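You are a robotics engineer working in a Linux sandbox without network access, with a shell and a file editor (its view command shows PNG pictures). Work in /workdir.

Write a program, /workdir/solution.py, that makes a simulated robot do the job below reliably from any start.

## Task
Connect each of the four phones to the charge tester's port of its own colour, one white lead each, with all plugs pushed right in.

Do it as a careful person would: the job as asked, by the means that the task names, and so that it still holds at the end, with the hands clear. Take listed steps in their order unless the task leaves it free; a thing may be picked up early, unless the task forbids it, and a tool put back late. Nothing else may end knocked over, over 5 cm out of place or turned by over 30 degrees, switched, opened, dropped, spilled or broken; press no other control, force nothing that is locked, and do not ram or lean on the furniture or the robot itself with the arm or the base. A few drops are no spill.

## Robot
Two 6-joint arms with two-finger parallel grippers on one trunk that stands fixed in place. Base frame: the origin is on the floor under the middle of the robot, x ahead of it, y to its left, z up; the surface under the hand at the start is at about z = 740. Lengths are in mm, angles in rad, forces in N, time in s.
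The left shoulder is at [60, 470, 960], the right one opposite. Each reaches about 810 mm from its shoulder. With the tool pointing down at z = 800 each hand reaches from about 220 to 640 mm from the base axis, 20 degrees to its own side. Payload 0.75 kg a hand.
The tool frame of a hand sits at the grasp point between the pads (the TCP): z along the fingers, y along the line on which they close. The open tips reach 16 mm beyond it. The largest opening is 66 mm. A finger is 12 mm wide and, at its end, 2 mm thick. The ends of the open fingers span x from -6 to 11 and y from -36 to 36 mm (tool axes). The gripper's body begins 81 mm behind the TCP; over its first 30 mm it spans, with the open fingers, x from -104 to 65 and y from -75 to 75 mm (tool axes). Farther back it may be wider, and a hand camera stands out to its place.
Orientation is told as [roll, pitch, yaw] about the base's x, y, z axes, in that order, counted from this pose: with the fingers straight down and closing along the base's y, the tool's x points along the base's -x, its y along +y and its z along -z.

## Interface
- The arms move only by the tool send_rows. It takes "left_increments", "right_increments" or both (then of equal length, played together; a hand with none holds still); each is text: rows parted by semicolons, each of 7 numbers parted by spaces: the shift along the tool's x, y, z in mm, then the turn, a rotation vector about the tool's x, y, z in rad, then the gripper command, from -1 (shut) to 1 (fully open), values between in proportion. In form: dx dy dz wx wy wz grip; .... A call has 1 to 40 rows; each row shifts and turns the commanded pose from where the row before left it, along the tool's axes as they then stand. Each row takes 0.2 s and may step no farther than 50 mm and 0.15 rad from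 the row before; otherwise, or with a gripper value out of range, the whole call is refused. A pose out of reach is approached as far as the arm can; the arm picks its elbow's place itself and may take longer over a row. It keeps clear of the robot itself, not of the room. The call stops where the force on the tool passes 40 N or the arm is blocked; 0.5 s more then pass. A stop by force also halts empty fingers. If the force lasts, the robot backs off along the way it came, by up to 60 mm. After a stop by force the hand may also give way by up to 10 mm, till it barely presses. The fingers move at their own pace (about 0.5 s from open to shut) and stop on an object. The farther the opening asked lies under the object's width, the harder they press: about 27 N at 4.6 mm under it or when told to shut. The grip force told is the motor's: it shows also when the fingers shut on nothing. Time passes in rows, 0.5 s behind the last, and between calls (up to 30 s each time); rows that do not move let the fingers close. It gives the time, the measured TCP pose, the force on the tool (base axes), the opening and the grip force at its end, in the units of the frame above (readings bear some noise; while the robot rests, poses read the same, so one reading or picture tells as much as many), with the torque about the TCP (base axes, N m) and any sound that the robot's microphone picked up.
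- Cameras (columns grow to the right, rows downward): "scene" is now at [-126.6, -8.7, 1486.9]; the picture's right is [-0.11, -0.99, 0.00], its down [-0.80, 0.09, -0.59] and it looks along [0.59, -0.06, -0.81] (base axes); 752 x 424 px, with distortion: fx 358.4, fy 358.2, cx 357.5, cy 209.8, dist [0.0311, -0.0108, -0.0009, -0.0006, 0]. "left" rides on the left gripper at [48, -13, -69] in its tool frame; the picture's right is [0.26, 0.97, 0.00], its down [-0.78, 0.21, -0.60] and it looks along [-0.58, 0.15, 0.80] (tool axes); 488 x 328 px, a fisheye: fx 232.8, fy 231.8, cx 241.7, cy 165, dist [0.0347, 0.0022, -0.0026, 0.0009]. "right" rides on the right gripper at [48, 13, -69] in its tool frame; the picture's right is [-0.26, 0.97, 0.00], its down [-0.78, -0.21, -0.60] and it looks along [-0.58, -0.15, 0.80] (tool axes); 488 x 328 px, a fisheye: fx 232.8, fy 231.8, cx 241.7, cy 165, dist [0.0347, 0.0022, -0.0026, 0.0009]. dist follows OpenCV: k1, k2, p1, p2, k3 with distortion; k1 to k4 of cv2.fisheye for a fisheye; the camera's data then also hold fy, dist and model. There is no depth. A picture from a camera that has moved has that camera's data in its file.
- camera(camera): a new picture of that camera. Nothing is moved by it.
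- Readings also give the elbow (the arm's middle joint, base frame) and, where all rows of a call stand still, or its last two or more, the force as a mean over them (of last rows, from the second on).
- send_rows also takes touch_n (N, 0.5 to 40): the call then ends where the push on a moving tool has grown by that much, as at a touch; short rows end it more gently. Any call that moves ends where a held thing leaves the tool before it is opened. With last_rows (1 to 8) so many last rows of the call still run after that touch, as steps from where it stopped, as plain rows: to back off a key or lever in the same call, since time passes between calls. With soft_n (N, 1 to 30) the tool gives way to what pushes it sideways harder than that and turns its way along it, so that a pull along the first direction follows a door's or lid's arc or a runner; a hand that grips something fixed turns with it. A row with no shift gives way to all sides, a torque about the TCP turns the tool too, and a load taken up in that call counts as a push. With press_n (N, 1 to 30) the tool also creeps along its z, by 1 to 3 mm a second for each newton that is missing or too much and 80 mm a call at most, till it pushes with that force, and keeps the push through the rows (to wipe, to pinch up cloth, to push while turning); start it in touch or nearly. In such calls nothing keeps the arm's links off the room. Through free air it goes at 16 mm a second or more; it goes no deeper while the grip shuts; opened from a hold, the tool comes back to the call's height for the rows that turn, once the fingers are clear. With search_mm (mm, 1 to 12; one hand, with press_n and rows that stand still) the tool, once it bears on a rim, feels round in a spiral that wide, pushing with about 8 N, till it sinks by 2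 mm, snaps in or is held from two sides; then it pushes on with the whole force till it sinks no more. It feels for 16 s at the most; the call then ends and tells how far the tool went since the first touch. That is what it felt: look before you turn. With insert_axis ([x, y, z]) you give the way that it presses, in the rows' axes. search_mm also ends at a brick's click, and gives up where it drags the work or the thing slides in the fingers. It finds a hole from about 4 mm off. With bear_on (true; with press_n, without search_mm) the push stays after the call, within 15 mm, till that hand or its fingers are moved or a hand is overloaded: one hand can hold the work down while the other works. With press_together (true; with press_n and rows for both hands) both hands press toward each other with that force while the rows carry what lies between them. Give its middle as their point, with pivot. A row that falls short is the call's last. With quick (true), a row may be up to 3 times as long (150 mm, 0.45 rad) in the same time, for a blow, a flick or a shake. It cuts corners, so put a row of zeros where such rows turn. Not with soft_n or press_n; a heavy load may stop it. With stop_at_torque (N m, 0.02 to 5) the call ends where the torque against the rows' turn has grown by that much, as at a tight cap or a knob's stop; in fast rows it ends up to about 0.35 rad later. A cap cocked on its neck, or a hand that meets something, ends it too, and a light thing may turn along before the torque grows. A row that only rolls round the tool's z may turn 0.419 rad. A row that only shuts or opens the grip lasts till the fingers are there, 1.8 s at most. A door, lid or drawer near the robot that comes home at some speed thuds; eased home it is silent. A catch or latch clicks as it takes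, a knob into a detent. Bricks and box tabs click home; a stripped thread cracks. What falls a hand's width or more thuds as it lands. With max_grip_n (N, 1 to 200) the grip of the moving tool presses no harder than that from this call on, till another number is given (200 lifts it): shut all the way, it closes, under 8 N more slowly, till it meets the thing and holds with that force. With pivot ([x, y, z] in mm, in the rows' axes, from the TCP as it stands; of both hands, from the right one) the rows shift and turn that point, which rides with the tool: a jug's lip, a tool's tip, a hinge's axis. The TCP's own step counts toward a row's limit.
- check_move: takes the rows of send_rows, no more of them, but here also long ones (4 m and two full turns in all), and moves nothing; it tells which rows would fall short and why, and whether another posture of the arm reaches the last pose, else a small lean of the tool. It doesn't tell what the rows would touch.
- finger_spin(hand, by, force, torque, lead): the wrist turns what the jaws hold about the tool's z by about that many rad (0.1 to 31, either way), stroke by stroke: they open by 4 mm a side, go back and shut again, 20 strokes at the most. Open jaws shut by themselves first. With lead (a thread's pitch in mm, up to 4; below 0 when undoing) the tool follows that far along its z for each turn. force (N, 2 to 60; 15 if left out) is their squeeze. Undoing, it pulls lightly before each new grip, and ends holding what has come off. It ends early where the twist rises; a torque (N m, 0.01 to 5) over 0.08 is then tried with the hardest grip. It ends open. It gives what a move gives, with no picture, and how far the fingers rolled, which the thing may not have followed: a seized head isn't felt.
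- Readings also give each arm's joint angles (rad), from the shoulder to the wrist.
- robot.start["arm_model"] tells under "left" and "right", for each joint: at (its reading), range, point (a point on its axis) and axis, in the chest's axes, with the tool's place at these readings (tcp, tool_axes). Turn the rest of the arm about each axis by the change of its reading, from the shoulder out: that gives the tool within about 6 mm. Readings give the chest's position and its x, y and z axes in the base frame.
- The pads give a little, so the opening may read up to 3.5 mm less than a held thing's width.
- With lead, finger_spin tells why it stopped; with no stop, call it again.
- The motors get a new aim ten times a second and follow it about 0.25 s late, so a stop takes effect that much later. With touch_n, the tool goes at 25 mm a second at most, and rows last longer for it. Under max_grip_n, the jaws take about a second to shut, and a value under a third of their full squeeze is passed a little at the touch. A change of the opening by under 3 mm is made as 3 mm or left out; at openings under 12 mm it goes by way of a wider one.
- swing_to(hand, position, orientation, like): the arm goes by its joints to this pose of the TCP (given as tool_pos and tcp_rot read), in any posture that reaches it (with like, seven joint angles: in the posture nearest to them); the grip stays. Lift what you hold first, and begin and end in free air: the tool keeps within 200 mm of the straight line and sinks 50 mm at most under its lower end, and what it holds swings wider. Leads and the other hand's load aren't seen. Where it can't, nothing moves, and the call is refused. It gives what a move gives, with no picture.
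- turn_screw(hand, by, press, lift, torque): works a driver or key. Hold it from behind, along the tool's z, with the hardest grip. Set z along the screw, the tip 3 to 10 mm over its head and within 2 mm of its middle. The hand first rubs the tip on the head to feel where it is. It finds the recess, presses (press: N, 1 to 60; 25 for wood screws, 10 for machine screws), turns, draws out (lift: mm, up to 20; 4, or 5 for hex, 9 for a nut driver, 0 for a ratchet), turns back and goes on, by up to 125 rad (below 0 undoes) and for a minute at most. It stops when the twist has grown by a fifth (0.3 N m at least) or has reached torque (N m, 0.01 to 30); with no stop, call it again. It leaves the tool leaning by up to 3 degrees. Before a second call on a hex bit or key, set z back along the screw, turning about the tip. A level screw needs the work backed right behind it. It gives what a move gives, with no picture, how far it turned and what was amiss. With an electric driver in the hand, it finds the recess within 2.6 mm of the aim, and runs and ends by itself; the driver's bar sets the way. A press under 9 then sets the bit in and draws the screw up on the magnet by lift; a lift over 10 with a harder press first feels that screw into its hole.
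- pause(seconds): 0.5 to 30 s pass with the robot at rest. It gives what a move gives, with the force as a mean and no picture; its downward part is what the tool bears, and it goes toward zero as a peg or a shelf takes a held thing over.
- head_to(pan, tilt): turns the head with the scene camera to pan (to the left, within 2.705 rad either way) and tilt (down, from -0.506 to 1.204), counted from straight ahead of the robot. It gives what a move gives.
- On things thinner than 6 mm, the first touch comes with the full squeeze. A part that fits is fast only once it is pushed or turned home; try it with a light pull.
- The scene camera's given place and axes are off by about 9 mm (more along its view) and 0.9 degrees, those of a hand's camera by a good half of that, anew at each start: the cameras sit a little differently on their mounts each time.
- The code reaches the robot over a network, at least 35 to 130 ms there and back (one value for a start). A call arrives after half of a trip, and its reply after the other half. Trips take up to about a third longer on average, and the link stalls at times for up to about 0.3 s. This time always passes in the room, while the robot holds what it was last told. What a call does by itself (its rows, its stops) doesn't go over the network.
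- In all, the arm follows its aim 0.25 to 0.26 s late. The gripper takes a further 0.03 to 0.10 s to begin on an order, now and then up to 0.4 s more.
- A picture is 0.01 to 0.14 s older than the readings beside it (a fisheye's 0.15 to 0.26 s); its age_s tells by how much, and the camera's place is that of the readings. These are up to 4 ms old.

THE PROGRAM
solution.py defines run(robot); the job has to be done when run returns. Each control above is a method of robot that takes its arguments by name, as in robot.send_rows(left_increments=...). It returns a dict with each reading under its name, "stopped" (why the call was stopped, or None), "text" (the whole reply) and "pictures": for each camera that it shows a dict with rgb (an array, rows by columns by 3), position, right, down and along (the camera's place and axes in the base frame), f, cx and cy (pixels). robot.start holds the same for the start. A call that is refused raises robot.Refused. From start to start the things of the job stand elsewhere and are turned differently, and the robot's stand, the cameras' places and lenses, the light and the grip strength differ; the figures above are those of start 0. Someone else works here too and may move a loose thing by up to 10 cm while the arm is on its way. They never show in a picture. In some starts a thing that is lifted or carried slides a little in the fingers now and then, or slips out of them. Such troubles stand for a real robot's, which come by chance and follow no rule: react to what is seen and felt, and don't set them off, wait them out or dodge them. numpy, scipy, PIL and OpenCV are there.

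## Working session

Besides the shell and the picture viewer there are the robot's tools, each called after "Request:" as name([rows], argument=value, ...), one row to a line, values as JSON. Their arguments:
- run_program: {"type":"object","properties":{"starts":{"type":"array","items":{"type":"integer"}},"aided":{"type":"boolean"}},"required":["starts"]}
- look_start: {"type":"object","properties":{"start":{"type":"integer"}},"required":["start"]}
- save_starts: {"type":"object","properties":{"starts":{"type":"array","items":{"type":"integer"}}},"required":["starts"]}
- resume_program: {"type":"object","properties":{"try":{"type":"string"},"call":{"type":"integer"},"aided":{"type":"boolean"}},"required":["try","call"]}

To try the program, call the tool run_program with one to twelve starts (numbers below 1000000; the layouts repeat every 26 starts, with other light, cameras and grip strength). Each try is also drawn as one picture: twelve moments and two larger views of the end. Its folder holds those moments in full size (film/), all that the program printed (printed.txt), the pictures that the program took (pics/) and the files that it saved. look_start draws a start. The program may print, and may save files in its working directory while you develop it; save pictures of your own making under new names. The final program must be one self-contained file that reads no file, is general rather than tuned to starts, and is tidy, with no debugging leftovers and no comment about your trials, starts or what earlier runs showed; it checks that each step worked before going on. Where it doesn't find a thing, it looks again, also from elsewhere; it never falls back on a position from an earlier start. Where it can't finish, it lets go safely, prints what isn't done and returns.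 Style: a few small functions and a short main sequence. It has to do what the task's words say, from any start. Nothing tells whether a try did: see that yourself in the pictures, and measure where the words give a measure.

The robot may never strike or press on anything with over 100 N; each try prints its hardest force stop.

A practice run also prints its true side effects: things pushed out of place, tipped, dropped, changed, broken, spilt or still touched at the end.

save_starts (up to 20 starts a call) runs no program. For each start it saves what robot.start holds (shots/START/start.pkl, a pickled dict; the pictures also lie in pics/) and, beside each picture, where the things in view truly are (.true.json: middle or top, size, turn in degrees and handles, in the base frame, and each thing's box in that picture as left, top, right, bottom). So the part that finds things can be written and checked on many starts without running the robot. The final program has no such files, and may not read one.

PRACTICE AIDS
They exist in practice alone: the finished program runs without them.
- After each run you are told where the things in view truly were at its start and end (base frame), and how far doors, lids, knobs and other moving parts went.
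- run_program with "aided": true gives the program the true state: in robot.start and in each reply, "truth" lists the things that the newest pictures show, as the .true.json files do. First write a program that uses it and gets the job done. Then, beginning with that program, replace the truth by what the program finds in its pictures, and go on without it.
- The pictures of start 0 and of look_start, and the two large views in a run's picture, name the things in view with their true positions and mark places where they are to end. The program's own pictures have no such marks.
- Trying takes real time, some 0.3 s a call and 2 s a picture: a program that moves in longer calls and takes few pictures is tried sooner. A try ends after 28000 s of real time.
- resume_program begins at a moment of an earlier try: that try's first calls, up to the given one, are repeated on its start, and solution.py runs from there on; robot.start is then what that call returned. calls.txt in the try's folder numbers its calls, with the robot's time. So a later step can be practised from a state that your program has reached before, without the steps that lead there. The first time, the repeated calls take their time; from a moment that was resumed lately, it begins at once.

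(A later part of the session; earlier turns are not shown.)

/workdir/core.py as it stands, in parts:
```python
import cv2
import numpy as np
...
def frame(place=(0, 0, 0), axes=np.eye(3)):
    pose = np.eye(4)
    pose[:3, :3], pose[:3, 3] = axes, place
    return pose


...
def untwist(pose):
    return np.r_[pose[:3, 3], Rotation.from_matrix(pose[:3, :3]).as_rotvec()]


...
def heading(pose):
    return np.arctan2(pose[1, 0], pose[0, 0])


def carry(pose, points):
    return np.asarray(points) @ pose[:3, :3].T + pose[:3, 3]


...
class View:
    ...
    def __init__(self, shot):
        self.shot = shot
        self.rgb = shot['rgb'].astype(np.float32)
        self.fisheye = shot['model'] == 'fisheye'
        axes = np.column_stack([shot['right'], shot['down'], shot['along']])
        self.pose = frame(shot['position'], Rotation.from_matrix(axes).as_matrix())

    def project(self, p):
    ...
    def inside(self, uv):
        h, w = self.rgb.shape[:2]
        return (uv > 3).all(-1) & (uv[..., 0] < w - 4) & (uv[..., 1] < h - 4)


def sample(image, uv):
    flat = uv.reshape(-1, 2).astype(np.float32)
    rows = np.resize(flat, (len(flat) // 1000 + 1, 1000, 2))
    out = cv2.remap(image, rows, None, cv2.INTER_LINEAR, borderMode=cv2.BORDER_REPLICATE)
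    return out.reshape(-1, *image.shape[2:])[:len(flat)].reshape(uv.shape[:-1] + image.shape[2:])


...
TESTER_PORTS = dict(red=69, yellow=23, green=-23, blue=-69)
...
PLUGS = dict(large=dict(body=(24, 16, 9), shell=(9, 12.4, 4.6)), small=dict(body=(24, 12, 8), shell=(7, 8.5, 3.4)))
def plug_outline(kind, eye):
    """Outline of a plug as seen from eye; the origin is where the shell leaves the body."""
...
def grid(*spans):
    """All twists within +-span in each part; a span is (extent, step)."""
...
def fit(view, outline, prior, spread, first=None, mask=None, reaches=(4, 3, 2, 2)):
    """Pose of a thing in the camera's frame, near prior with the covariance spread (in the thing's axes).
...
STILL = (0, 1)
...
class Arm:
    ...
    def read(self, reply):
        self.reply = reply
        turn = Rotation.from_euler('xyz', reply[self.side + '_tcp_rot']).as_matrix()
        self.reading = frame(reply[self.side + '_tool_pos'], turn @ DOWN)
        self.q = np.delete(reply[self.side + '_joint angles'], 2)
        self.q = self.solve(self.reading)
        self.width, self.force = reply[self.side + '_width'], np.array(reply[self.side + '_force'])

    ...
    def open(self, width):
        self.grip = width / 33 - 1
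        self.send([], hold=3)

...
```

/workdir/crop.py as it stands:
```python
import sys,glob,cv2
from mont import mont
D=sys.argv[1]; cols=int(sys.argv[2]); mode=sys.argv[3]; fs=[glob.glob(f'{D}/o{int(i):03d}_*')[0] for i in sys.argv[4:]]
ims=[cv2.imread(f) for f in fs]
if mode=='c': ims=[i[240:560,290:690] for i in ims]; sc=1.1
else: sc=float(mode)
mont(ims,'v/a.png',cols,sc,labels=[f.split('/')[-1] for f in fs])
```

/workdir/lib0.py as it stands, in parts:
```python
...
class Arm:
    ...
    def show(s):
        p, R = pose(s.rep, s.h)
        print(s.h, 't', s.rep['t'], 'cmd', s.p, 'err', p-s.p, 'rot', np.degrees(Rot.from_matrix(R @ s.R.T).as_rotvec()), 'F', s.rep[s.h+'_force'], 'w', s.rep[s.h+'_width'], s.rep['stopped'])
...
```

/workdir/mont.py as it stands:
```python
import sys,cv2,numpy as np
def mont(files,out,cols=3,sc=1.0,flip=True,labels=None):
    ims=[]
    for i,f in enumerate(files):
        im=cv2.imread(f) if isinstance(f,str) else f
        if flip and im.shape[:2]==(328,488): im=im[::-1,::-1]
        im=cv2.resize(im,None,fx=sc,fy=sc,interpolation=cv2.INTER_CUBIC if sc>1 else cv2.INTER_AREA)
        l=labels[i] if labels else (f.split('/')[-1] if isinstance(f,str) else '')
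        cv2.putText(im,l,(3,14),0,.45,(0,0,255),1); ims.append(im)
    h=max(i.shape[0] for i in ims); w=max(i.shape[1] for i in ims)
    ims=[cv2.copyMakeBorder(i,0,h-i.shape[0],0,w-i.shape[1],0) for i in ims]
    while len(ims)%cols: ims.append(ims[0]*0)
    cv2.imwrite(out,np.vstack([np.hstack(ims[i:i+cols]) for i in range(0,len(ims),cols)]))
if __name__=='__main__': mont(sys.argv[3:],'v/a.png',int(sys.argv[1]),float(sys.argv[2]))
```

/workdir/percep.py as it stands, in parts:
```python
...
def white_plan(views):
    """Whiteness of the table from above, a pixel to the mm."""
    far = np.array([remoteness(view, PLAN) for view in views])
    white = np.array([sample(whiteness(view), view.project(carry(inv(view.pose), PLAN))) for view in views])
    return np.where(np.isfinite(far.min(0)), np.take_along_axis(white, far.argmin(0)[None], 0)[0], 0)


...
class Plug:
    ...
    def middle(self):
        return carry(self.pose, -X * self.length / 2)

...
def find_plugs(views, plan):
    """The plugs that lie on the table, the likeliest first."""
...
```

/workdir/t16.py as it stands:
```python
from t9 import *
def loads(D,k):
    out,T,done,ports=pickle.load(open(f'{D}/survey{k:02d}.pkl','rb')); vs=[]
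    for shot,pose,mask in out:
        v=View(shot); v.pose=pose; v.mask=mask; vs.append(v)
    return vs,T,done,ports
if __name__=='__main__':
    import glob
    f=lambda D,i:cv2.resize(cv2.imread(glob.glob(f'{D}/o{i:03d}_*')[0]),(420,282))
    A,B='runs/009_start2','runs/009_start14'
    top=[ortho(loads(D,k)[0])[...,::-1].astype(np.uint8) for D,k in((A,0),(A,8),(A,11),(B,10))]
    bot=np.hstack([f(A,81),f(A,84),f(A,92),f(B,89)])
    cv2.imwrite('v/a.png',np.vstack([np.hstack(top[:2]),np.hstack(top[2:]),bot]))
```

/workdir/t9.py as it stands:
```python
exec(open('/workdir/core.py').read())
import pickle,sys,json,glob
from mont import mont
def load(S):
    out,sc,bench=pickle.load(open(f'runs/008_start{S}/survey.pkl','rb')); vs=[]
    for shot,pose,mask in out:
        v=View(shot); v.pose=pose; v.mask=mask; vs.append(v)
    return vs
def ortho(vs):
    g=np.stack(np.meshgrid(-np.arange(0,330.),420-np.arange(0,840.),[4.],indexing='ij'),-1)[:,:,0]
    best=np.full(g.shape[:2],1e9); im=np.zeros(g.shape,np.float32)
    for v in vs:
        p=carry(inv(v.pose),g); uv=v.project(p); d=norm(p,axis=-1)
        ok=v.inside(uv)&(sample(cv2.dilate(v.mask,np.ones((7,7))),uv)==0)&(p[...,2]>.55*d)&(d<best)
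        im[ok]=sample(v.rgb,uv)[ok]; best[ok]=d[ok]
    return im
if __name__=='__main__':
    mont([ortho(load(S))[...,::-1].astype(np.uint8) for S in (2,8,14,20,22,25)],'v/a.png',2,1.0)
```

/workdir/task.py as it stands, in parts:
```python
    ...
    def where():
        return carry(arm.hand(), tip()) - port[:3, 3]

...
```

View /workdir/v/a.png

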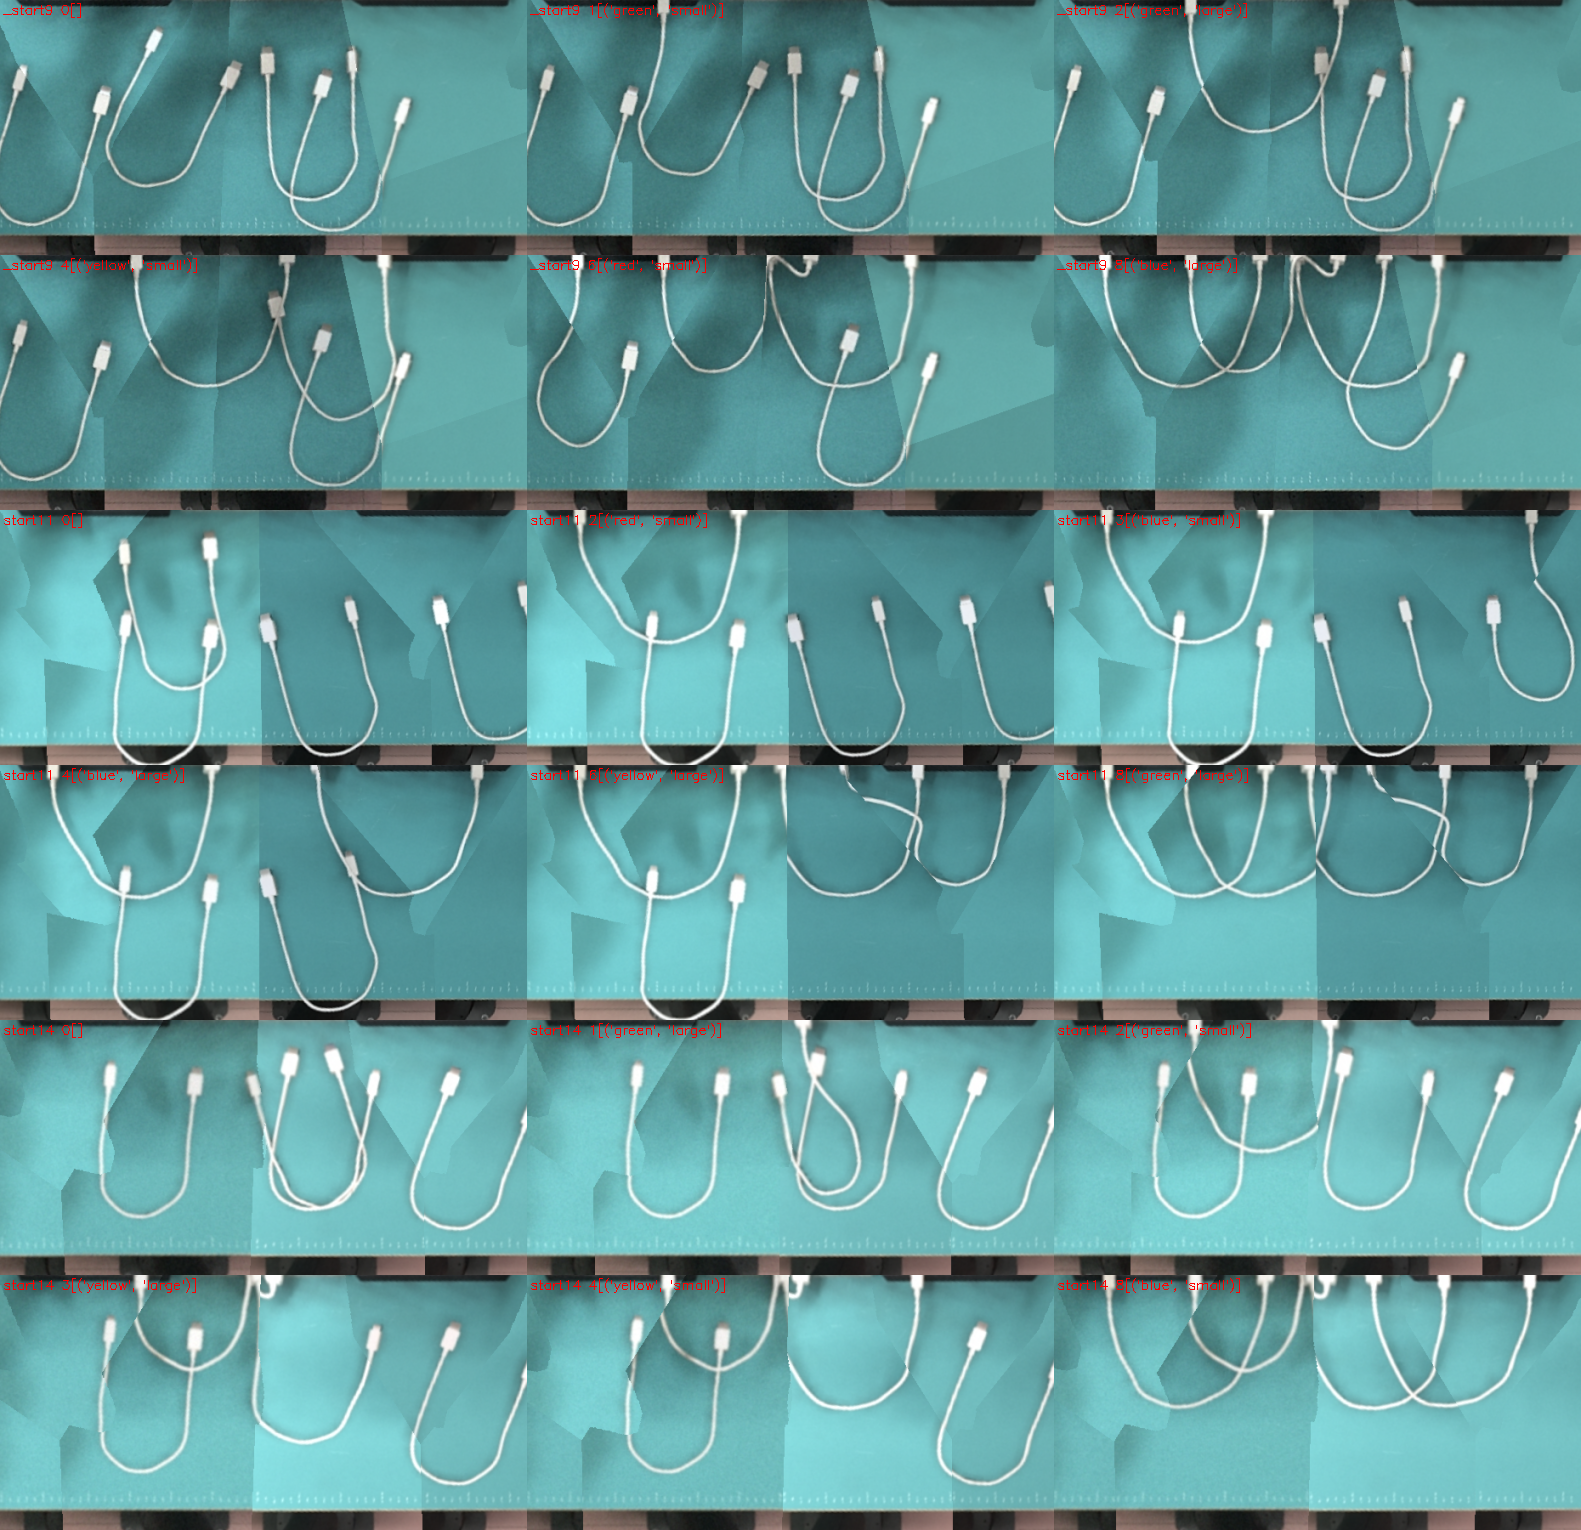

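```bash
cd /workdir && cat > t23.py <<'E'
from t16 import *
import time
exec(open('/workdir/percep.py').read())
np.set_printoptions(precision=1,suppress=True,linewidth=170)
def debug(*a): pass
def all_surveys(pat='runs/014_*'):
    for f in sorted(glob.glob(pat+'/survey*.pkl')):
        yield f[5:-13],int(f[-6:-4]),loads(f[:-13],int(f[-6:-4]))
def loose(T): return [(k,p) for t in T for k,p in t.items() if p[2,3]<20]
if __name__=='__main__':
  good=[];bad=[];err=[]
  for D,k,(vs,T,done,ports) in all_surveys():
    t0=time.time(); plan=white_plan(vs); P=find_plugs(vs,plan); used=set()
    for kind,p in loose(T):
        c=carry(p,-12*X); m=min(range(len(P)),key=lambda i:norm(P[i].middle-c)) if P else None
        e=untwist(inv(p)@P[m].pose)*[1,1,1,57,57,57] if P else np.full(6,99.)
        if P and norm(P[m].middle-c)<13: used.add(m)
        if norm(e[:2])>3 or abs(e[5])>8 or P[m].kind!=kind: print(D,k,kind,untwist(p)[[0,1,2,5]],'got',P and P[m].kind,e,P and round(P[m].score,2),P and round(P[m].share,2))
        else: good.append((P[m].score,P[m].share)); err.append(e)
    bad+=[(P[i].score,P[i].share,*P[i].middle[:2]) for i in range(len(P)) if i not in used]
  print(len(good),np.percentile(good,[0,2,10,50],axis=0).T.round(2).tolist(),np.std(err,0),time.time()-t0); print(len(bad)); print(np.array(sorted(bad)[::-1][:14]).round(2).tolist())
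E
python t23.py; grep -h -A14 -B22 FAILED runs/014*/dbg.txt | grep -v look | cut -c1-150 | head -30
```

```text
014_start1 4 large [-94.1  68.9   4.   -0.4] got large [ -0.5  -4.4   0.1   0.1   0.2 -18.9] 1.26 0.4
014_start11 2 small [-125.1  162.6    4.    -0.1] got small [-5.1 -0.5  0.  -0.1  0.2 -0.5] 1.55 0.53
014_start11 2 large [-131.4   -3.1    4.     0.2] got small [ 2.6 -0.6  0.2  0.  -0.3 -1. ] 1.61 0.55
014_start11 5 small [-125.1  162.6    4.    -0.1] got small [-5.  -0.4  0.  -0.2  0.1  0.7] 1.52 0.45
014_start11 6 small [-125.1  162.6    4.    -0.1] got small [-5.  -0.7  0.1 -0.3  0.1  0.3] 1.52 0.49
014_start3 4 large [ -8.2 -44.    7.    1.5] got small [-113.3   17.1   -3.1    0.    -0.5  103.5] 1.38 0.38
014_start3 5 large [ -8.2 -44.    7.    1.5] got small [ 60.  -10.7  -2.8   0.1   0.2 -75.9] 1.15 0.36
014_start3 6 large [ -8.2 -44.    7.    1.5] got small [-112.5   17.4   -3.    -0.3   -0.6  102.3] 1.34 0.32
014_start3 7 large [ -8.2 -44.    7.    1.5] got small [-113.6   17.2   -3.1   -0.1   -0.1  103.7] 1.35 0.32
014_start3 8 large [ -8.2 -44.    7.    1.5] got small [-113.    16.3   -3.    -0.1   -0.3  103.5] 1.34 0.3
014_start9 2 small [-121.6 -167.     4.    -0.3] got large [ 0.9 -1.6 -0.3  0.2 -1.   1.4] 1.66 0.49
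014_start9 3 small [-121.6 -167.     4.    -0.3] got large [ 0.5  3.   0.2  0.3 -0.1 -1.3] 1.39 0.51
014_start9 4 small [-121.6 -167.     4.    -0.3] got large [ 0.3  3.   0.2  0.1 -0.3 -0.4] 1.42 0.55
218 [[1.3, 1.35, 1.49, 1.59], [0.49, 0.58, 0.65, 0.77]] [0.5 0.7 0.5 0.5 0.4 1.5] 0.6515579223632812
251
[[1.38, 0.53, -3.95, 145.33], [1.38, 0.38, -21.27, -153.73], [1.36, 0.51, -3.62, 247.73], [1.35, 0.6, -3.26, 248.49], [1.35, 0.32, -21.41, -154.06], [1.35, 0.64, -3.05, -149.45], [1.35, 0.66, -3.15, -149.63], [1.35, 0.68, -3.02, -149.43], [1.35, 0.55, -2.75, 245.73], [1.34, 0.3, -20.46, -153.48], [1.34, 0.57, -4.16, 247.69], [1.34, 0.34, -7.42, -151.68], [1.34, 0.38, -3.94, 248.48], [1.34, 0.23, -7.81, 248.84]]
refit large 0.51 [ 0.72 -1.79 -0.04  0.07  0.52  1.84] [-83.88 282.03   3.96   0.15   0.51 -15.26]
refit small 0.85 [ 1.7   0.37 -0.05  0.87 -0.52  1.62] [-82.3  283.81   3.95   0.78  -0.65 -15.48]
refit large 0.74 [-0.43 -0.34 -0.15 -0.67 -0.25 -1.52] [-90.05 -72.24   3.85  -0.71  -0.15 -18.62]
refit small 0.49 [-0.29  1.25 -0.09  0.05 -0.07  0.12] [-89.44 -70.76   3.91   0.04  -0.08 -16.98]
refit large 0.66 [-1.4  -0.18 -0.09 -0.59 -0.65 -0.97] [-62.57  -3.57   3.91  -0.53  -0.71  10.43]
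refit small 0.51 [ 0.59  1.18  0.07  0.17 -0.71 -2.99] [-60.89  -1.84   4.07   0.24  -0.69   8.41]
refit large 0.51 [-1.76  3.39  0.22  0.25 -0.12 -2.07] [-120.21 -164.29    4.22    0.23   -0.16  -19.17]
refit small 0.47 [-1.75  1.39  0.14  0.13  0.14 -2.25] [-120.8  -166.2     4.14    0.15    0.12  -19.35]
refit large 0.53 [-4.2   0.95  0.21  0.53  0.53  3.23] [-14.8  152.44   4.21  -0.69   0.88 168.53]
refit small 0.4 [-4.16  1.42  0.28 -0.03  0.77  3.03] [-14.95 152.     4.28  -1.14   0.09 168.33]
refit large 0.3 [-4.83  0.3   0.12  0.25  0.22  0.87] [ -14.03 -139.58    4.12   -0.28    0.4   166.17]
refit small 0.45 [-3.74  0.3   0.09 -0.    0.6   2.18] [ -15.1  -139.31    4.09   -0.88    0.1   167.48]
truth [('small', [-83.5, 283.4, 4.0, -0.3]), ('large', [-110.5, 187.7, 4.0, -0.3]), ('small', [0.0, 153.0, 29.0, 0.0]), ('large', [0.0, -23.0, 32.0, 0
=== step 3 yellow large large [ 0.66 -0.21 -0.09 -0.6  -0.65 -1.51] pic 19
grip left 0.29 0.25
refit large 0.81 [ 0.    0.62  0.37 -0.29  1.88  1.24] [-62.69  -2.96   4.27  -1.     1.15  11.65]
steer [ 0.28 -1.66  0.32] [-0.45 -0.14 -0.08] [ 4.  9.  1.  4. -7.  5.] [  5.  41.  -3.  -6. -20.  37.] [0.1 1.6 3.7]
refit large 0.77 [-0.01 -0.01 -0.03  0.2   0.39  0.24] [-62.7   -2.97   4.24  -0.83   1.56  11.88]
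steer [-0.02 -0.12 -0.71] [-0.09  0.02  0.08] [ 4. 10.  1.  5. -9.  6.] [  1.  20.  -2.  -2. -24.  11.] [-2.6  5.4  3.9]
closed 1.4 16
FAILED
refit large 0.73 [-0.76  1.19  0.05 -0.09  0.13  0.66] [-109.91  187.32    4.05   -0.07    0.14  -16.44]
refit small 0.56 [ 2.31 -0.45 -0.03  0.03 -0.66  1.65] [-107.46  184.85    3.97   -0.07   -0.66  -15.45]
refit large 0.49 [ 0.69 -1.36 -0.06 -0.1   0.37  1.95] [-83.77 281.95   3.94  -0.04   0.38 -15.15]
refit small 0.79 [ 1.84  0.87 -0.05  1.15 -0.47  1.58] [-82.02 283.75   3.95   1.07  -0.64 -15.52]
refit large 0.83 [ 0.35 -0.32 -0.18 -0.88 -0.73 -2.  ] [-89.8  -72.45   3.82  -0.98  -0.59 -19.1 ]
refit small 0.57 [ 0.31  1.58 -0.07  0.16  0.07  0.43] [-89.28 -70.63   3.93   0.17   0.04 -16.67]
refit large 0.55 [-1.03  3.7   0.24  0.13 -0.33 -1.24] [-120.43 -164.21    4.24    0.08   -0.35  -18.34]
refit small 0.47 [-1.01  1.26  0.07  0.13  0.19 -2.35] [-121.13 -166.55    4.07    0.16    0.17  -19.45]
```

```bash
cd /workdir && grep -A9 -E "=== step [34]" runs/014_start9/dbg.txt | cut -c1-150; grep truth runs/014_start9/dbg.txt | sed -n 4,5p | cut -c140-240;  python crop.py runs/014_start9 3 0.6 19 20 21 22 23 24
```

```text
=== step 3 yellow large large [ 0.66 -0.21 -0.09 -0.6  -0.65 -1.51] pic 19
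grip left 0.29 0.25
left look 0.89 181 [ 0.11 -0.01  0.51  0.02 -0.01  0.01]
refit large 0.81 [ 0.    0.62  0.37 -0.29  1.88  1.24] [-62.69  -2.96   4.27  -1.     1.15  11.65]
steer [ 0.28 -1.66  0.32] [-0.45 -0.14 -0.08] [ 4.  9.  1.  4. -7.  5.] [  5.  41.  -3.  -6. -20.  37.] [0.1 1.6 3.7]
left look 0.88 94 [ 0.04  0.17  0.02  0.   -0.02  0.01]
refit large 0.77 [-0.01 -0.01 -0.03  0.2   0.39  0.24] [-62.7   -2.97   4.24  -0.83   1.56  11.88]
steer [-0.02 -0.12 -0.71] [-0.09  0.02  0.08] [ 4. 10.  1.  5. -9.  6.] [  1.  20.  -2.  -2. -24.  11.] [-2.6  5.4  3.9]
closed 1.4 16
FAILED
--
=== step 4 yellow large large [ 0.63 -0.12 -0.13 -0.5  -0.69 -0.14] pic 21
grip left 0.29 0.25
left look 0.87 175 [ 0.29 -0.13 -0.02 -0.01 -0.04 -0.01]
refit large 0.85 [0.07 0.49 0.35 0.2  1.56 0.  ] [-50.66 -11.99   4.21  -0.4    0.84  11.79]
steer [-0.09  0.4  -0.84] [ 0.32 -0.07 -0.07] [ 4. 10.  7. -5. -9.  9.] [  2.  31.  15.  -5. -41.  17.] [ 1.3 -1.   1.7]
left look 0.89 126 [ 0.17 -0.01  0.39  0.01 -0.02  0.03]
refit large 0.85 [-0.15  0.11  0.04  0.14  0.63  0.19] [-50.83 -11.92   4.25  -0.32   1.49  11.97]
steer [ 1.23 -2.08  2.7 ] [-0.56 -0.18  0.05] [  3.   6.   4.  -1. -12.   8.] [  2.  23.  -2.  -8. -15.  11.] [-3.9  5.1  4.1]
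steer [ 1.17 -1.12  2.91] [-0.32 -0.    0.01] [ 2.  7. -8.  4. -1.  2.] [ -0.   0. -10.   5.   5.  -2.] [-1.7  2.5  1.2]
steer [ 1.26  1.28 -0.47] [-0.14 -0.32 -0.01] [-0.  6. -5. -0. -5.  4.] [ -1.   0. -11.   6.  10.  -6.] [-6.4  7.8  1.8]
.0, 32.0, 0.0]), ('small', [0.0, -154.0, 29.0, 0.0]), ('large', [-63.3, -3.5, 4.0, 0.2]), ('small', [
3.0, 30.0, 0.0]), ('small', [0.0, -154.0, 29.0, 0.0]), ('large', [-51.3, -12.5, 4.0, 0.2]), ('small',
```

View /workdir/v/a.png

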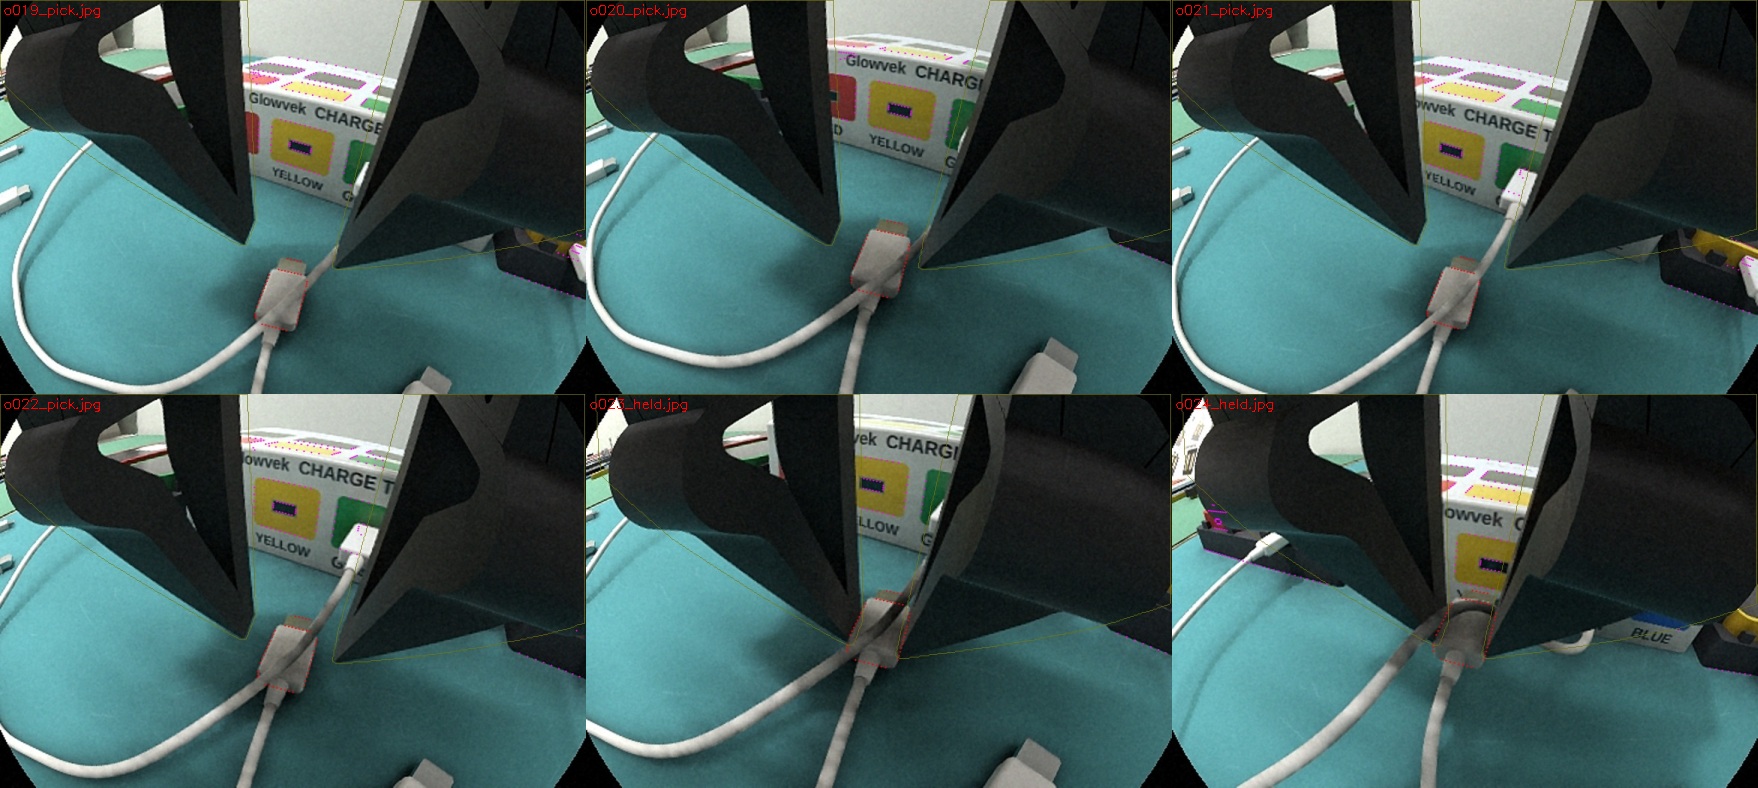

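```bash
cd /workdir && cp percep.py percep_old.py && cat > percep.py <<'E'
# ---------------------------------------------------------------- finding plugs and leads

PLAN = np.stack(np.meshgrid(np.arange(-300.0, 1), np.arange(-400.0, 401), [4.0], indexing='ij'), -1)[:, :, 0]
HALF_LEAD = 137


def remoteness(view, points):
    """Distance of points from the camera; infinite for those that the picture doesn't show."""
    local = carry(inv(view.pose), points)
    uv, far = view.project(local), norm(local, axis=-1)
    return np.where(view.inside(uv) & (sample(view.mask, uv) == 0) & (local[..., 2] > 0.55 * far), far, np.inf)


def whiteness(view, size=31):
    """From 0 on the mat to 1 on white things that are narrower than size pixels."""
    rgb = cv2.GaussianBlur(view.rgb, (0, 0), 0.5)
    ground = cv2.blur(cv2.morphologyEx(rgb, cv2.MORPH_OPEN, np.ones((size, size))), (5, 5))
    white = np.clip(1.35 * ground.max(-1), 150, 255)
    return np.clip((rgb.min(-1) - ground.min(-1)) / np.maximum(white - ground.min(-1), 60), 0, 1)


def white_at(views, points, unseen=0.0):
    """Whiteness of points, each in the picture that shows it from nearest."""
    far = np.array([remoteness(view, points) for view in views])
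    white = np.array([sample(view.white, view.project(carry(inv(view.pose), points))) for view in views])
    return np.where(np.isfinite(far.min(0)), np.take_along_axis(white, far.argmin(0)[None], 0)[0], unseen)


def patch(xs, ys):
    return np.stack(np.meshgrid(xs, ys), -1).reshape(-1, 2)


STENCIL = [(patch(range(-22, -1, 3), (-4, 0, 4)), 1.0), (patch(range(-44, -25, 3), [0]), 0.6),
           (patch(range(-22, 8, 4), (-11, 11)), -0.7), (patch((-36, -32, -28), (-7, 7)), -0.4),
           (patch((11, 14, 17), (-4, 0, 4)), -0.4), (patch((3, 5), (-2, 2)), 0.1)]


def plug_guesses(views):
    """Level poses at which the table, seen from above, shows something of a plug's shape."""
    plan = white_at(views, PLAN)
    depth = cv2.GaussianBlur(cv2.distanceTransform((plan > 0.4).astype(np.uint8), cv2.DIST_L2, 5), (0, 0), 1.5)
    depth *= (cv2.dilate(depth, np.ones((31, 31))) < 12) & (PLAN[..., 0] < -6) & (abs(PLAN[..., 1]) < 368)
    near = grid((6, 1.5), (6, 1.5), STILL, STILL, STILL, (3.1, 0.1)) @ frame(12 * X)
    guesses = []
    while depth.max() > 3.0:
        spot = PLAN.reshape(-1, 3)[depth.argmax()]
        depth[norm(PLAN - spot, axis=-1) < 11] = 0
        poses, score = frame(spot - PLAN[0, 0] * [1, 1, 0]) @ near, 0
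        for points, weight in STENCIL:
            xy = points @ poses[:, :2, :2].transpose(0, 2, 1) + poses[:, None, :2, 3]
            score = score + weight * sample(plan, xy[..., ::-1]).mean(1)
        if score.max() > 1.0:
            guesses.append((score.max(), frame(spot) @ near[score.argmax()]))
    return sorted(guesses, key=lambda guess: -guess[0])


class Plug:
    """A plug's kind, its pose on the bench with the covariance, and the colour of the port that it sits in."""

    def __init__(self, kind, pose, error, colour=None):
        self.kind, self.pose, self.spread, self.colour = kind, pose, np.diag(error) ** 2, colour
        self.width, self.shell, self.doubt = PLUGS[kind]['body'][1], PLUGS[kind]['shell'][0], 0.0

    @property
    def middle(self):
        return carry(self.pose, -12 * X)

    def refit(self, view, drift=(0, 0, 0, 0, 0, 0)):
        """Fits the outline to a picture, given that it may have drifted so far; gives the share that fits."""
        spread = self.spread + np.diag(drift) ** 2
        prior = seen = inv(view.pose) @ self.pose
        for reaches in ((6, 4), (3, 2, 2)):
            outline = plug_outline(self.kind, inv(seen)[:3, 3])
            seen, self.spread, share, _ = fit(view, outline, prior, spread, seen, reaches=reaches)
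        if view.near: debug('refit', self.kind, round(share, 2), untwist(inv(prior) @ seen) * [1, 1, 1, 57, 57, 57], untwist(view.pose @ seen) * [1, 1, 1, 57, 57, 57])
        self.pose = view.pose @ seen
        return share


def nearest_views(views, pose):
    return sorted(views, key=lambda view: remoteness(view, carry(pose, [10 * X, -30 * X])).max())


def seated_plugs(views, ports):
    """A plug for each port whose colour is hidden by something white."""
    plugs = []
    for (colour, kind), port in ports.items():
        view = nearest_views(views, port)[0]
        top = carry(inv(view.pose) @ port, np.c_[patch((-9, -7, -5), (-2, 0, 2)), [4] * 9])
        rgb = np.median(sample(view.rgb, view.project(top)), 0)
        PORTLOG.append((colour, kind, rgb))
        if rgb.min() > max(0.7 * rgb.max(), 100):
            plugs.append(Plug(kind, port, [1, 1, 1, 0.02, 0.05, 0.05], colour))
    return plugs


def loose_plugs(views):
    """All that may be a plug on the table, once as a large and once as a small one."""
    plugs = []
    for score, pose in plug_guesses(views):
        if all(norm(carry(pose, -12 * X) - other.middle) > 10 for other in plugs):
            for kind in PLUGS:
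                plugs.append(plug := Plug(kind, pose, [3, 2, 1, 0.05, 0.05, 0.1]))
                plug.doubt = 10 * (2.4 - score - plug.refit(nearest_views(views, pose)[0]))
    return plugs


def follow_cable(views, plug, count=23, beam=400):
    """The likeliest courses of the half of a lead that leaves a plug: their points, last headings and costs."""
    turns = np.array([0, -0.05, 0.05, -0.12, 0.12, -0.2, 0.2, -0.32, 0.32])
    paths, ways, costs = carry(plug.pose, [[-24 * X, -38 * X]]), np.array([heading(plug.pose) + np.pi]), np.zeros(1)
    for height in 2 + (paths[0, -1, 2] - 2) * (1 - np.linspace(0, 1.3, count).clip(0, 1) ** 1.3):
        parents, turn = np.repeat(np.arange(len(ways)), len(turns)), np.tile(turns, len(ways))
        ways = ways[parents] + turn
        points = paths[parents, -1] + HALF_LEAD / count * np.c_[np.cos(ways), np.sin(ways), 0 * ways]
        points[:, 2] = height
        costs = costs[parents] + 5 * turn ** 2 + 1 - np.minimum(white_at(views, points, 0.3) / 0.6, 1)
        order = costs.argsort()
        cells = np.c_[points[order, :2] / 2, ways[order] / 0.12].round() @ [1e6, 1e3, 1]
        keep = order[np.sort(np.unique(cells, return_index=True)[1])[:beam]]
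        paths, ways, costs = np.hstack([paths[parents[keep]], points[keep, None]]), ways[keep], costs[keep]
    return paths, ways, costs


class Lead:
    """Two plugs, the best course of a cable between them, and how doubtful it is that they belong together."""

    def __init__(self, large, small):
        self.plugs, self.colour = (large, small), large.colour or small.colour
        (a, way_a, cost_a), (b, way_b, cost_b) = large.courses, small.courses
        apart = (b[None, :, -1] - a[:, None, -1])[..., :2] @ [1, 1j] * np.exp(-1j * way_a[:, None])
        costs = cost_a[:, None] + cost_b + (apart.real / 8) ** 2 + (apart.imag / 3) ** 2 + 12 * (1 + np.cos(way_a[:, None] - way_b))
        i, j = np.unravel_index(costs.argmin(), costs.shape)
        self.course, self.along = np.vstack([a[i], b[j, ::-1]]), apart.real[i, j]
        self.doubt = min(costs.min(), 40) + large.doubt + small.doubt
        self.trace = costs.min()


def find_leads(views, ports):
    """The colours that are connected at both ends, and the leads that still have a loose end."""
    for view in views:
        view.mask, view.white = cv2.dilate(view.mask, np.ones((7, 7))), whiteness(view)
    seated = seated_plugs(views, ports)
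    done = [colour for colour in TESTER_PORTS if sum(plug.colour == colour for plug in seated) == 2]
    plugs = [plug for plug in loose_plugs(views) if all(norm(plug.middle[:2] - other.middle[:2]) > 15 for other in seated)]
    plugs = sorted(plugs, key=lambda plug: plug.doubt)[:24] + [plug for plug in seated if plug.colour not in done]
    for plug in plugs:
        plug.courses = follow_cable(views, plug)
    leads = [Lead(a, b) for a in plugs if a.kind == 'large' for b in plugs if b.kind == 'small' and not (a.colour and b.colour)]
    leads = sorted(leads, key=lambda lead: lead.doubt)[:24]
    ALT[:] = leads

    def doubt(choice):
        middles = np.array([plug.middle for lead in choice for plug in lead.plugs]).reshape(-1, 3)
        twice = (norm(middles - middles[:, None], axis=-1) < 10).sum() > len(middles)
        return np.inf if twice else sum(lead.doubt - 30 - 15 * bool(lead.colour) for lead in choice)
    choices = sorted((choice for count in range(5 - len(done)) for choice in combinations(leads, count)), key=doubt)
    MARGIN[:] = [(doubt(c), c) for c in choices[:60]]
    return done, list(choices[0])
E
sed -i 's/^import cv2$/from itertools import combinations, permutations\n\nimport cv2/; s/        self.shot = shot$/        self.shot = shot; self.near = False/' core.py
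cat >> dbg.py <<'E'
PORTLOG=[];ALT=[];MARGIN=[]
E
cat > t23.py <<'E'
from t16 import *
import time
exec(open('/workdir/percep.py').read())
np.set_printoptions(precision=1,suppress=True,linewidth=170)
def debug(*a): pass
PORTLOG=[];ALT=[];MARGIN=[]
def all_surveys(pat='runs/014_*'):
    for f in sorted(glob.glob(pat+'/survey*.pkl')):
        yield f[5:-13],int(f[-6:-4]),loads(f[:-13],int(f[-6:-4]))
def draw(vs,leads):
    im=np.ascontiguousarray(ortho(vs)[...,::-1].astype(np.uint8)); px=lambda p:np.c_[420-p[:,1],-p[:,0]].round().astype(np.int32)
    for l,c in zip(leads,((0,0,255),(255,0,0),(0,140,0),(255,0,255))):
        cv2.polylines(im,[px(l.course)],False,c)
        for p in l.plugs: cv2.polylines(im,[px(carry(p.pose,[[0,p.width/2,0],[9,0,0],[0,-p.width/2,0],[-24,-p.width/2,0],[-24,p.width/2,0]]))],True,c)
    return im
def right(lead,T): return any(all(norm(carry(t[p.kind],-12*X)-p.middle)<10 for p in lead.plugs) for t in T)
if __name__=='__main__':
  tr=[];mg=[];on=[];off=[];ims=[];lab=[]
  for D,k,(vs,T,done,ports) in all_surveys(*sys.argv[1:]):
    t0=time.time(); PORTLOG.clear(); dn,leads=find_leads(vs,ports); dt=time.time()-t0
    for c,kind,rgb in PORTLOG: (on if any(norm(t[kind][:3,3]-ports[c,kind][:3,3])<5 for t in T) else off).append((rgb.min()/rgb.max(),rgb.min()))
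    need=sum(any(p[2,3]<20 for p in t.values()) for t in T)
    ok=len(leads)==need and all(right(l,T) for l in leads)
    wrong=[d for d,c in MARGIN if not all(right(l,T) for l in c)]
    m=min(wrong+[1e3])-MARGIN[0][0]
    if not ok or m<4: print(D,k,'ok' if ok else 'BAD',round(m,1),dn,[(l.colour,right(l,T),round(l.trace,1),[round(p.doubt,1) for p in l.plugs]) for l in leads]); ims.append(draw(vs,leads)); lab.append(f'{D} {k}')
    tr+=[(l.trace,l.along,bool(l.colour),l.doubt) for l in leads if right(l,T)]; mg.append(m)
  tr=np.array(tr); print('time',dt)
  for h in(0,1): print('half',h,np.percentile(tr[tr[:,2]==h][:,[0,1,3]],[0,10,50,90,100],axis=0).T.round(1).tolist())
  on,off=np.array(on),np.array(off); print('margin',np.percentile(mg,[0,5,20,50]),'on',on.min(0).round(2).tolist(),'off',off[off[:,1]>80].max(0).round(2).tolist(),off[off[:,0]>.6].max(0).round(2).tolist())
  if ims: mont(ims[:8],'v/a.png',2,1.0,labels=lab[:8])
E
python t23.py
```

```text
014_start1 0 BAD 0.0 [] [(None, False, np.float64(14.2), [np.float64(-0.8), np.float64(-1.4)]), (None, False, np.float64(14.1), [np.float64(1.0), np.float64(0.6)]), (None, True, np.float64(16.4), [np.float64(0.6), np.float64(1.3)])]
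014_start1 1 BAD 0.0 [] [(None, False, np.float64(14.9), [np.float64(-1.1), np.float64(-1.5)]), (None, True, np.float64(14.1), [np.float64(0.2), np.float64(-0.0)]), (None, False, np.float64(14.5), [np.float64(1.6), np.float64(0.6)]), ('red', True, np.float64(32.1), [np.float64(0.1), 0.0])]
014_start1 2 BAD 0.0 ['red'] [(None, False, np.float64(14.7), [np.float64(1.5), np.float64(-1.4)]), (None, False, np.float64(14.7), [np.float64(0.7), np.float64(0.3)]), (None, True, np.float64(17.6), [np.float64(0.4), np.float64(0.8)])]
014_start1 3 BAD 0.0 ['red'] [(None, True, np.float64(15.6), [np.float64(1.0), np.float64(0.8)]), ('green', False, np.float64(15.1), [np.float64(4.2), 0.0])]
014_start1 4 BAD 7.2 ['red', 'green'] [(None, True, np.float64(13.8), [np.float64(0.1), np.float64(0.6)])]
014_start1 5 BAD 0.0 ['red', 'green'] [(None, False, np.float64(6.7), [np.float64(11.9), np.float64(0.5)]), ('yellow', False, np.float64(2457.8), [0.0, np.float64(0.8)])]
014_start11 0 BAD 2.4 [] [(None, True, np.float64(29.7), [np.float64(1.0), np.float64(-1.2)])]
014_start11 1 BAD 7.7 [] [('red', True, np.float64(29.5), [0.0, np.float64(-1.5)]), (None, True, np.float64(29.4), [np.float64(1.7), np.float64(-1.4)])]
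014_start11 2 BAD 5.0 ['red'] [(None, True, np.float64(21.6), [np.float64(0.8), np.float64(3.2)])]
014_start11 3 BAD 4.4 ['red'] [(None, True, np.float64(28.0), [np.float64(1.3), np.float64(-0.3)]), ('blue', True, np.float64(36.3), [np.float64(0.2), 0.0])]
014_start11 4 BAD 7.7 ['red', 'blue'] [(None, True, np.float64(26.6), [np.float64(0.9), np.float64(0.6)])]
014_start11 5 ok 3.4 ['red', 'blue'] [(None, True, np.float64(23.7), [np.float64(1.2), np.float64(4.3)]), ('yellow', True, np.float64(37.8), [np.float64(0.2), 0.0])]
014_start14 0 BAD 0.0 [] [(None, False, np.float64(2.2), [np.float64(-1.2), np.float64(9.5)]), (None, False, np.float64(6.0), [np.float64(3.3), np.float64(2.8)])]
014_start14 1 BAD 0.0 [] [(None, False, np.float64(8.4), [np.float64(4.3), np.float64(-0.9)]), ('green', False, np.float64(411.6), [0.0, np.float64(-1.6)])]
014_start14 2 BAD 8.7 ['green'] []
014_start14 3 BAD 4.4 ['green'] [('yellow', True, np.float64(34.7), [0.0, np.float64(-0.2)])]
014_start14 4 BAD 9.5 ['yellow', 'green'] [(None, True, np.float64(32.5), [np.float64(-1.6), np.float64(-1.2)])]
014_start14 5 BAD 2.3 ['yellow', 'green'] [('red', True, np.float64(37.8), [np.float64(-0.5), 0.0])]
014_start14 6 BAD 8.9 ['red', 'yellow', 'green'] []
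014_start3 0 BAD 0.0 [] [(None, False, np.float64(9.9), [np.float64(-0.7), np.float64(1.2)]), (None, True, np.float64(16.7), [np.float64(1.3), np.float64(0.7)]), (None, True, np.float64(20.1), [np.float64(1.6), np.float64(1.9)])]
014_start3 1 BAD 0.0 [] [('green', False, np.float64(8.4), [0.0, np.float64(3.9)]), (None, True, np.float64(17.3), [np.float64(0.9), np.float64(0.8)]), (None, True, np.float64(19.4), [np.float64(2.0), np.float64(1.4)])]
014_start3 2 BAD 0.0 ['green'] [(None, True, np.float64(16.4), [np.float64(1.3), np.float64(0.8)]), (None, True, np.float64(18.1), [np.float64(2.8), np.float64(1.0)]), (None, False, np.float64(19.7), [np.float64(-0.1), np.float64(8.7)])]
014_start3 4 BAD 5.3 ['yellow'] [(None, True, np.float64(16.4), [np.float64(1.3), np.float64(0.7)]), (None, True, np.float64(19.5), [np.float64(1.9), np.float64(2.0)])]
014_start3 5 BAD 2.9 ['yellow'] [(None, True, np.float64(17.3), [np.float64(1.2), np.float64(0.7)]), ('red', True, np.float64(37.9), [0.0, np.float64(1.6)])]
014_start3 6 BAD 5.8 ['red', 'yellow'] [(None, True, np.float64(16.0), [np.float64(1.5), np.float64(1.2)])]
014_start3 7 BAD 14.6 ['red', 'yellow', 'blue'] []
014_start3 8 BAD 22.1 ['red', 'yellow', 'blue'] []
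014_start6 0 BAD 0.0 [] [(None, False, np.float64(12.8), [np.float64(-0.1), np.float64(0.8)]), (None, False, np.float64(8.9), [np.float64(-0.9), np.float64(9.1)])]
014_start6 1 BAD 0.0 [] [(None, False, np.float64(14.2), [np.float64(0.0), np.float64(0.4)]), (None, False, np.float64(17.7), [np.float64(-0.5), np.float64(-0.0)])]
014_start6 2 BAD 0.0 ['red'] [(None, False, np.float64(13.7), [np.float64(0.2), np.float64(0.8)]), (None, False, np.float64(10.5), [np.float64(3.0), np.float64(3.1)])]
014_start6 3 BAD 0.0 ['red'] [(None, False, np.float64(29.4), [np.float64(0.1), np.float64(0.3)]), ('green', False, np.float64(17.9), [0.0, np.float64(12.1)])]
014_start6 4 BAD 9.0 ['red', 'green'] []
014_start6 5 BAD 1.7 ['red', 'green'] [('yellow', True, np.float64(35.9), [np.float64(-0.9), 0.0])]
014_start6 6 BAD 11.0 ['red', 'yellow', 'green'] []
014_start9 0 BAD 0.0 [] [(None, False, np.float64(11.0), [np.float64(0.3), np.float64(1.9)])]
014_start9 1 BAD 0.0 [] [(None, False, np.float64(11.8), [np.float64(0.7), np.float64(2.9)]), ('green', True, np.float64(33.7), [np.float64(0.2), 0.0])]
014_start9 2 BAD 0.0 ['green'] [(None, False, np.float64(10.2), [np.float64(1.1), np.float64(1.7)])]
014_start9 3 BAD 0.0 ['green'] [('yellow', False, np.float64(5.9), [np.float64(0.9), 0.0])]
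014_start9 4 BAD 0.0 ['green'] [('yellow', False, np.float64(3.2), [np.float64(0.2), 0.0])]
014_start9 5 BAD 10.6 ['yellow', 'green'] []
014_start9 6 BAD 5.0 ['yellow', 'green'] [('red', True, np.float64(34.3), [np.float64(0.9), 0.0])]
014_start9 7 BAD 8.0 ['red', 'yellow', 'green'] []
time 0.597414493560791
half 0 [[13.8, 14.8, 17.9, 28.7, 32.5], [14.4, 15.8, 22.4, 35.1, 36.3], [14.2, 15.9, 20.5, 29.3, 29.7]]
half 1 [[18.4, 30.8, 35.3, 37.9, 38.4], [-23.9, 36.4, 40.9, 45.2, 47.2], [21.1, 30.1, 35.3, 37.9, 39.4]]
margin [0. 0. 0. 5.] on [0.8500000238418579, 149.92999267578125] off [0.9100000262260437, 104.1500015258789] [0.9900000095367432, 104.1500015258789]
```

```bash
cd /workdir && sed -i 's/^HALF_LEAD = 137/HALF_LEAD = 160/; s/count=23/count=26/' percep.py && sed -i "s/round(l.trace,1),\[round(p.doubt,1) for p in l.plugs\]/int(l.trace),[int(p.doubt) for p in l.plugs]/" t23.py && python t23.py | tail -22
```

```text
014_start11 5 ok 3.7 ['red', 'blue'] [('yellow', True, 2, [0, 0]), (None, True, 2, [1, 4])]
014_start3 4 BAD 5.1 ['yellow'] [(None, True, 2, [1, 0]), (None, True, 2, [1, 1])]
014_start3 5 BAD 6.6 ['yellow'] [('red', True, 1, [0, 1]), (None, True, 2, [1, 0])]
014_start3 6 BAD 5.3 ['red', 'yellow'] [(None, True, 2, [1, 1])]
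014_start3 7 BAD 14.6 ['red', 'yellow', 'blue'] []
014_start3 8 BAD 22.1 ['red', 'yellow', 'blue'] []
014_start9 0 ok 3.9 [] [(None, True, 2, [0, 0]), (None, True, 2, [0, -1]), (None, True, 3, [0, 1]), (None, True, 2, [0, 2])]
014_start9 2 ok 2.0 ['green'] [(None, True, 2, [0, -1]), (None, True, 2, [1, 3]), (None, True, 3, [2, 1])]
014_start9 3 ok 3.4 ['green'] [(None, True, 2, [0, 0]), ('yellow', True, 2, [3, 0]), (None, True, 2, [0, 5])]
014_start9 4 ok 1.4 ['green'] [(None, True, 3, [0, 0]), ('yellow', True, 2, [3, 0]), (None, True, 2, [0, 5])]
014_start9 5 ok 3.6 ['yellow', 'green'] [(None, True, 3, [0, 0]), (None, True, 2, [1, 2])]
014_start9 7 ok 3.0 ['red', 'yellow', 'green'] [(None, True, 2, [1, 1])]
time 0.7253046035766602
half 0 [[2.0, 2.3, 2.8, 3.1, 5.6], [-2.2, 1.5, 4.7, 6.3, 7.2], [-0.1, 1.8, 3.4, 6.9, 14.2]]
half 1 [[1.4, 1.8, 2.7, 3.4, 4.2], [-0.3, 1.2, 3.3, 4.4, 6.4], [0.2, 1.5, 3.3, 5.9, 6.7]]
margin [1.4 3.3 4.4 5.9] on [0.8500000238418579, 149.92999267578125] off [0.9100000262260437, 104.1500015258789] [0.9900000095367432, 104.1500015258789]
```

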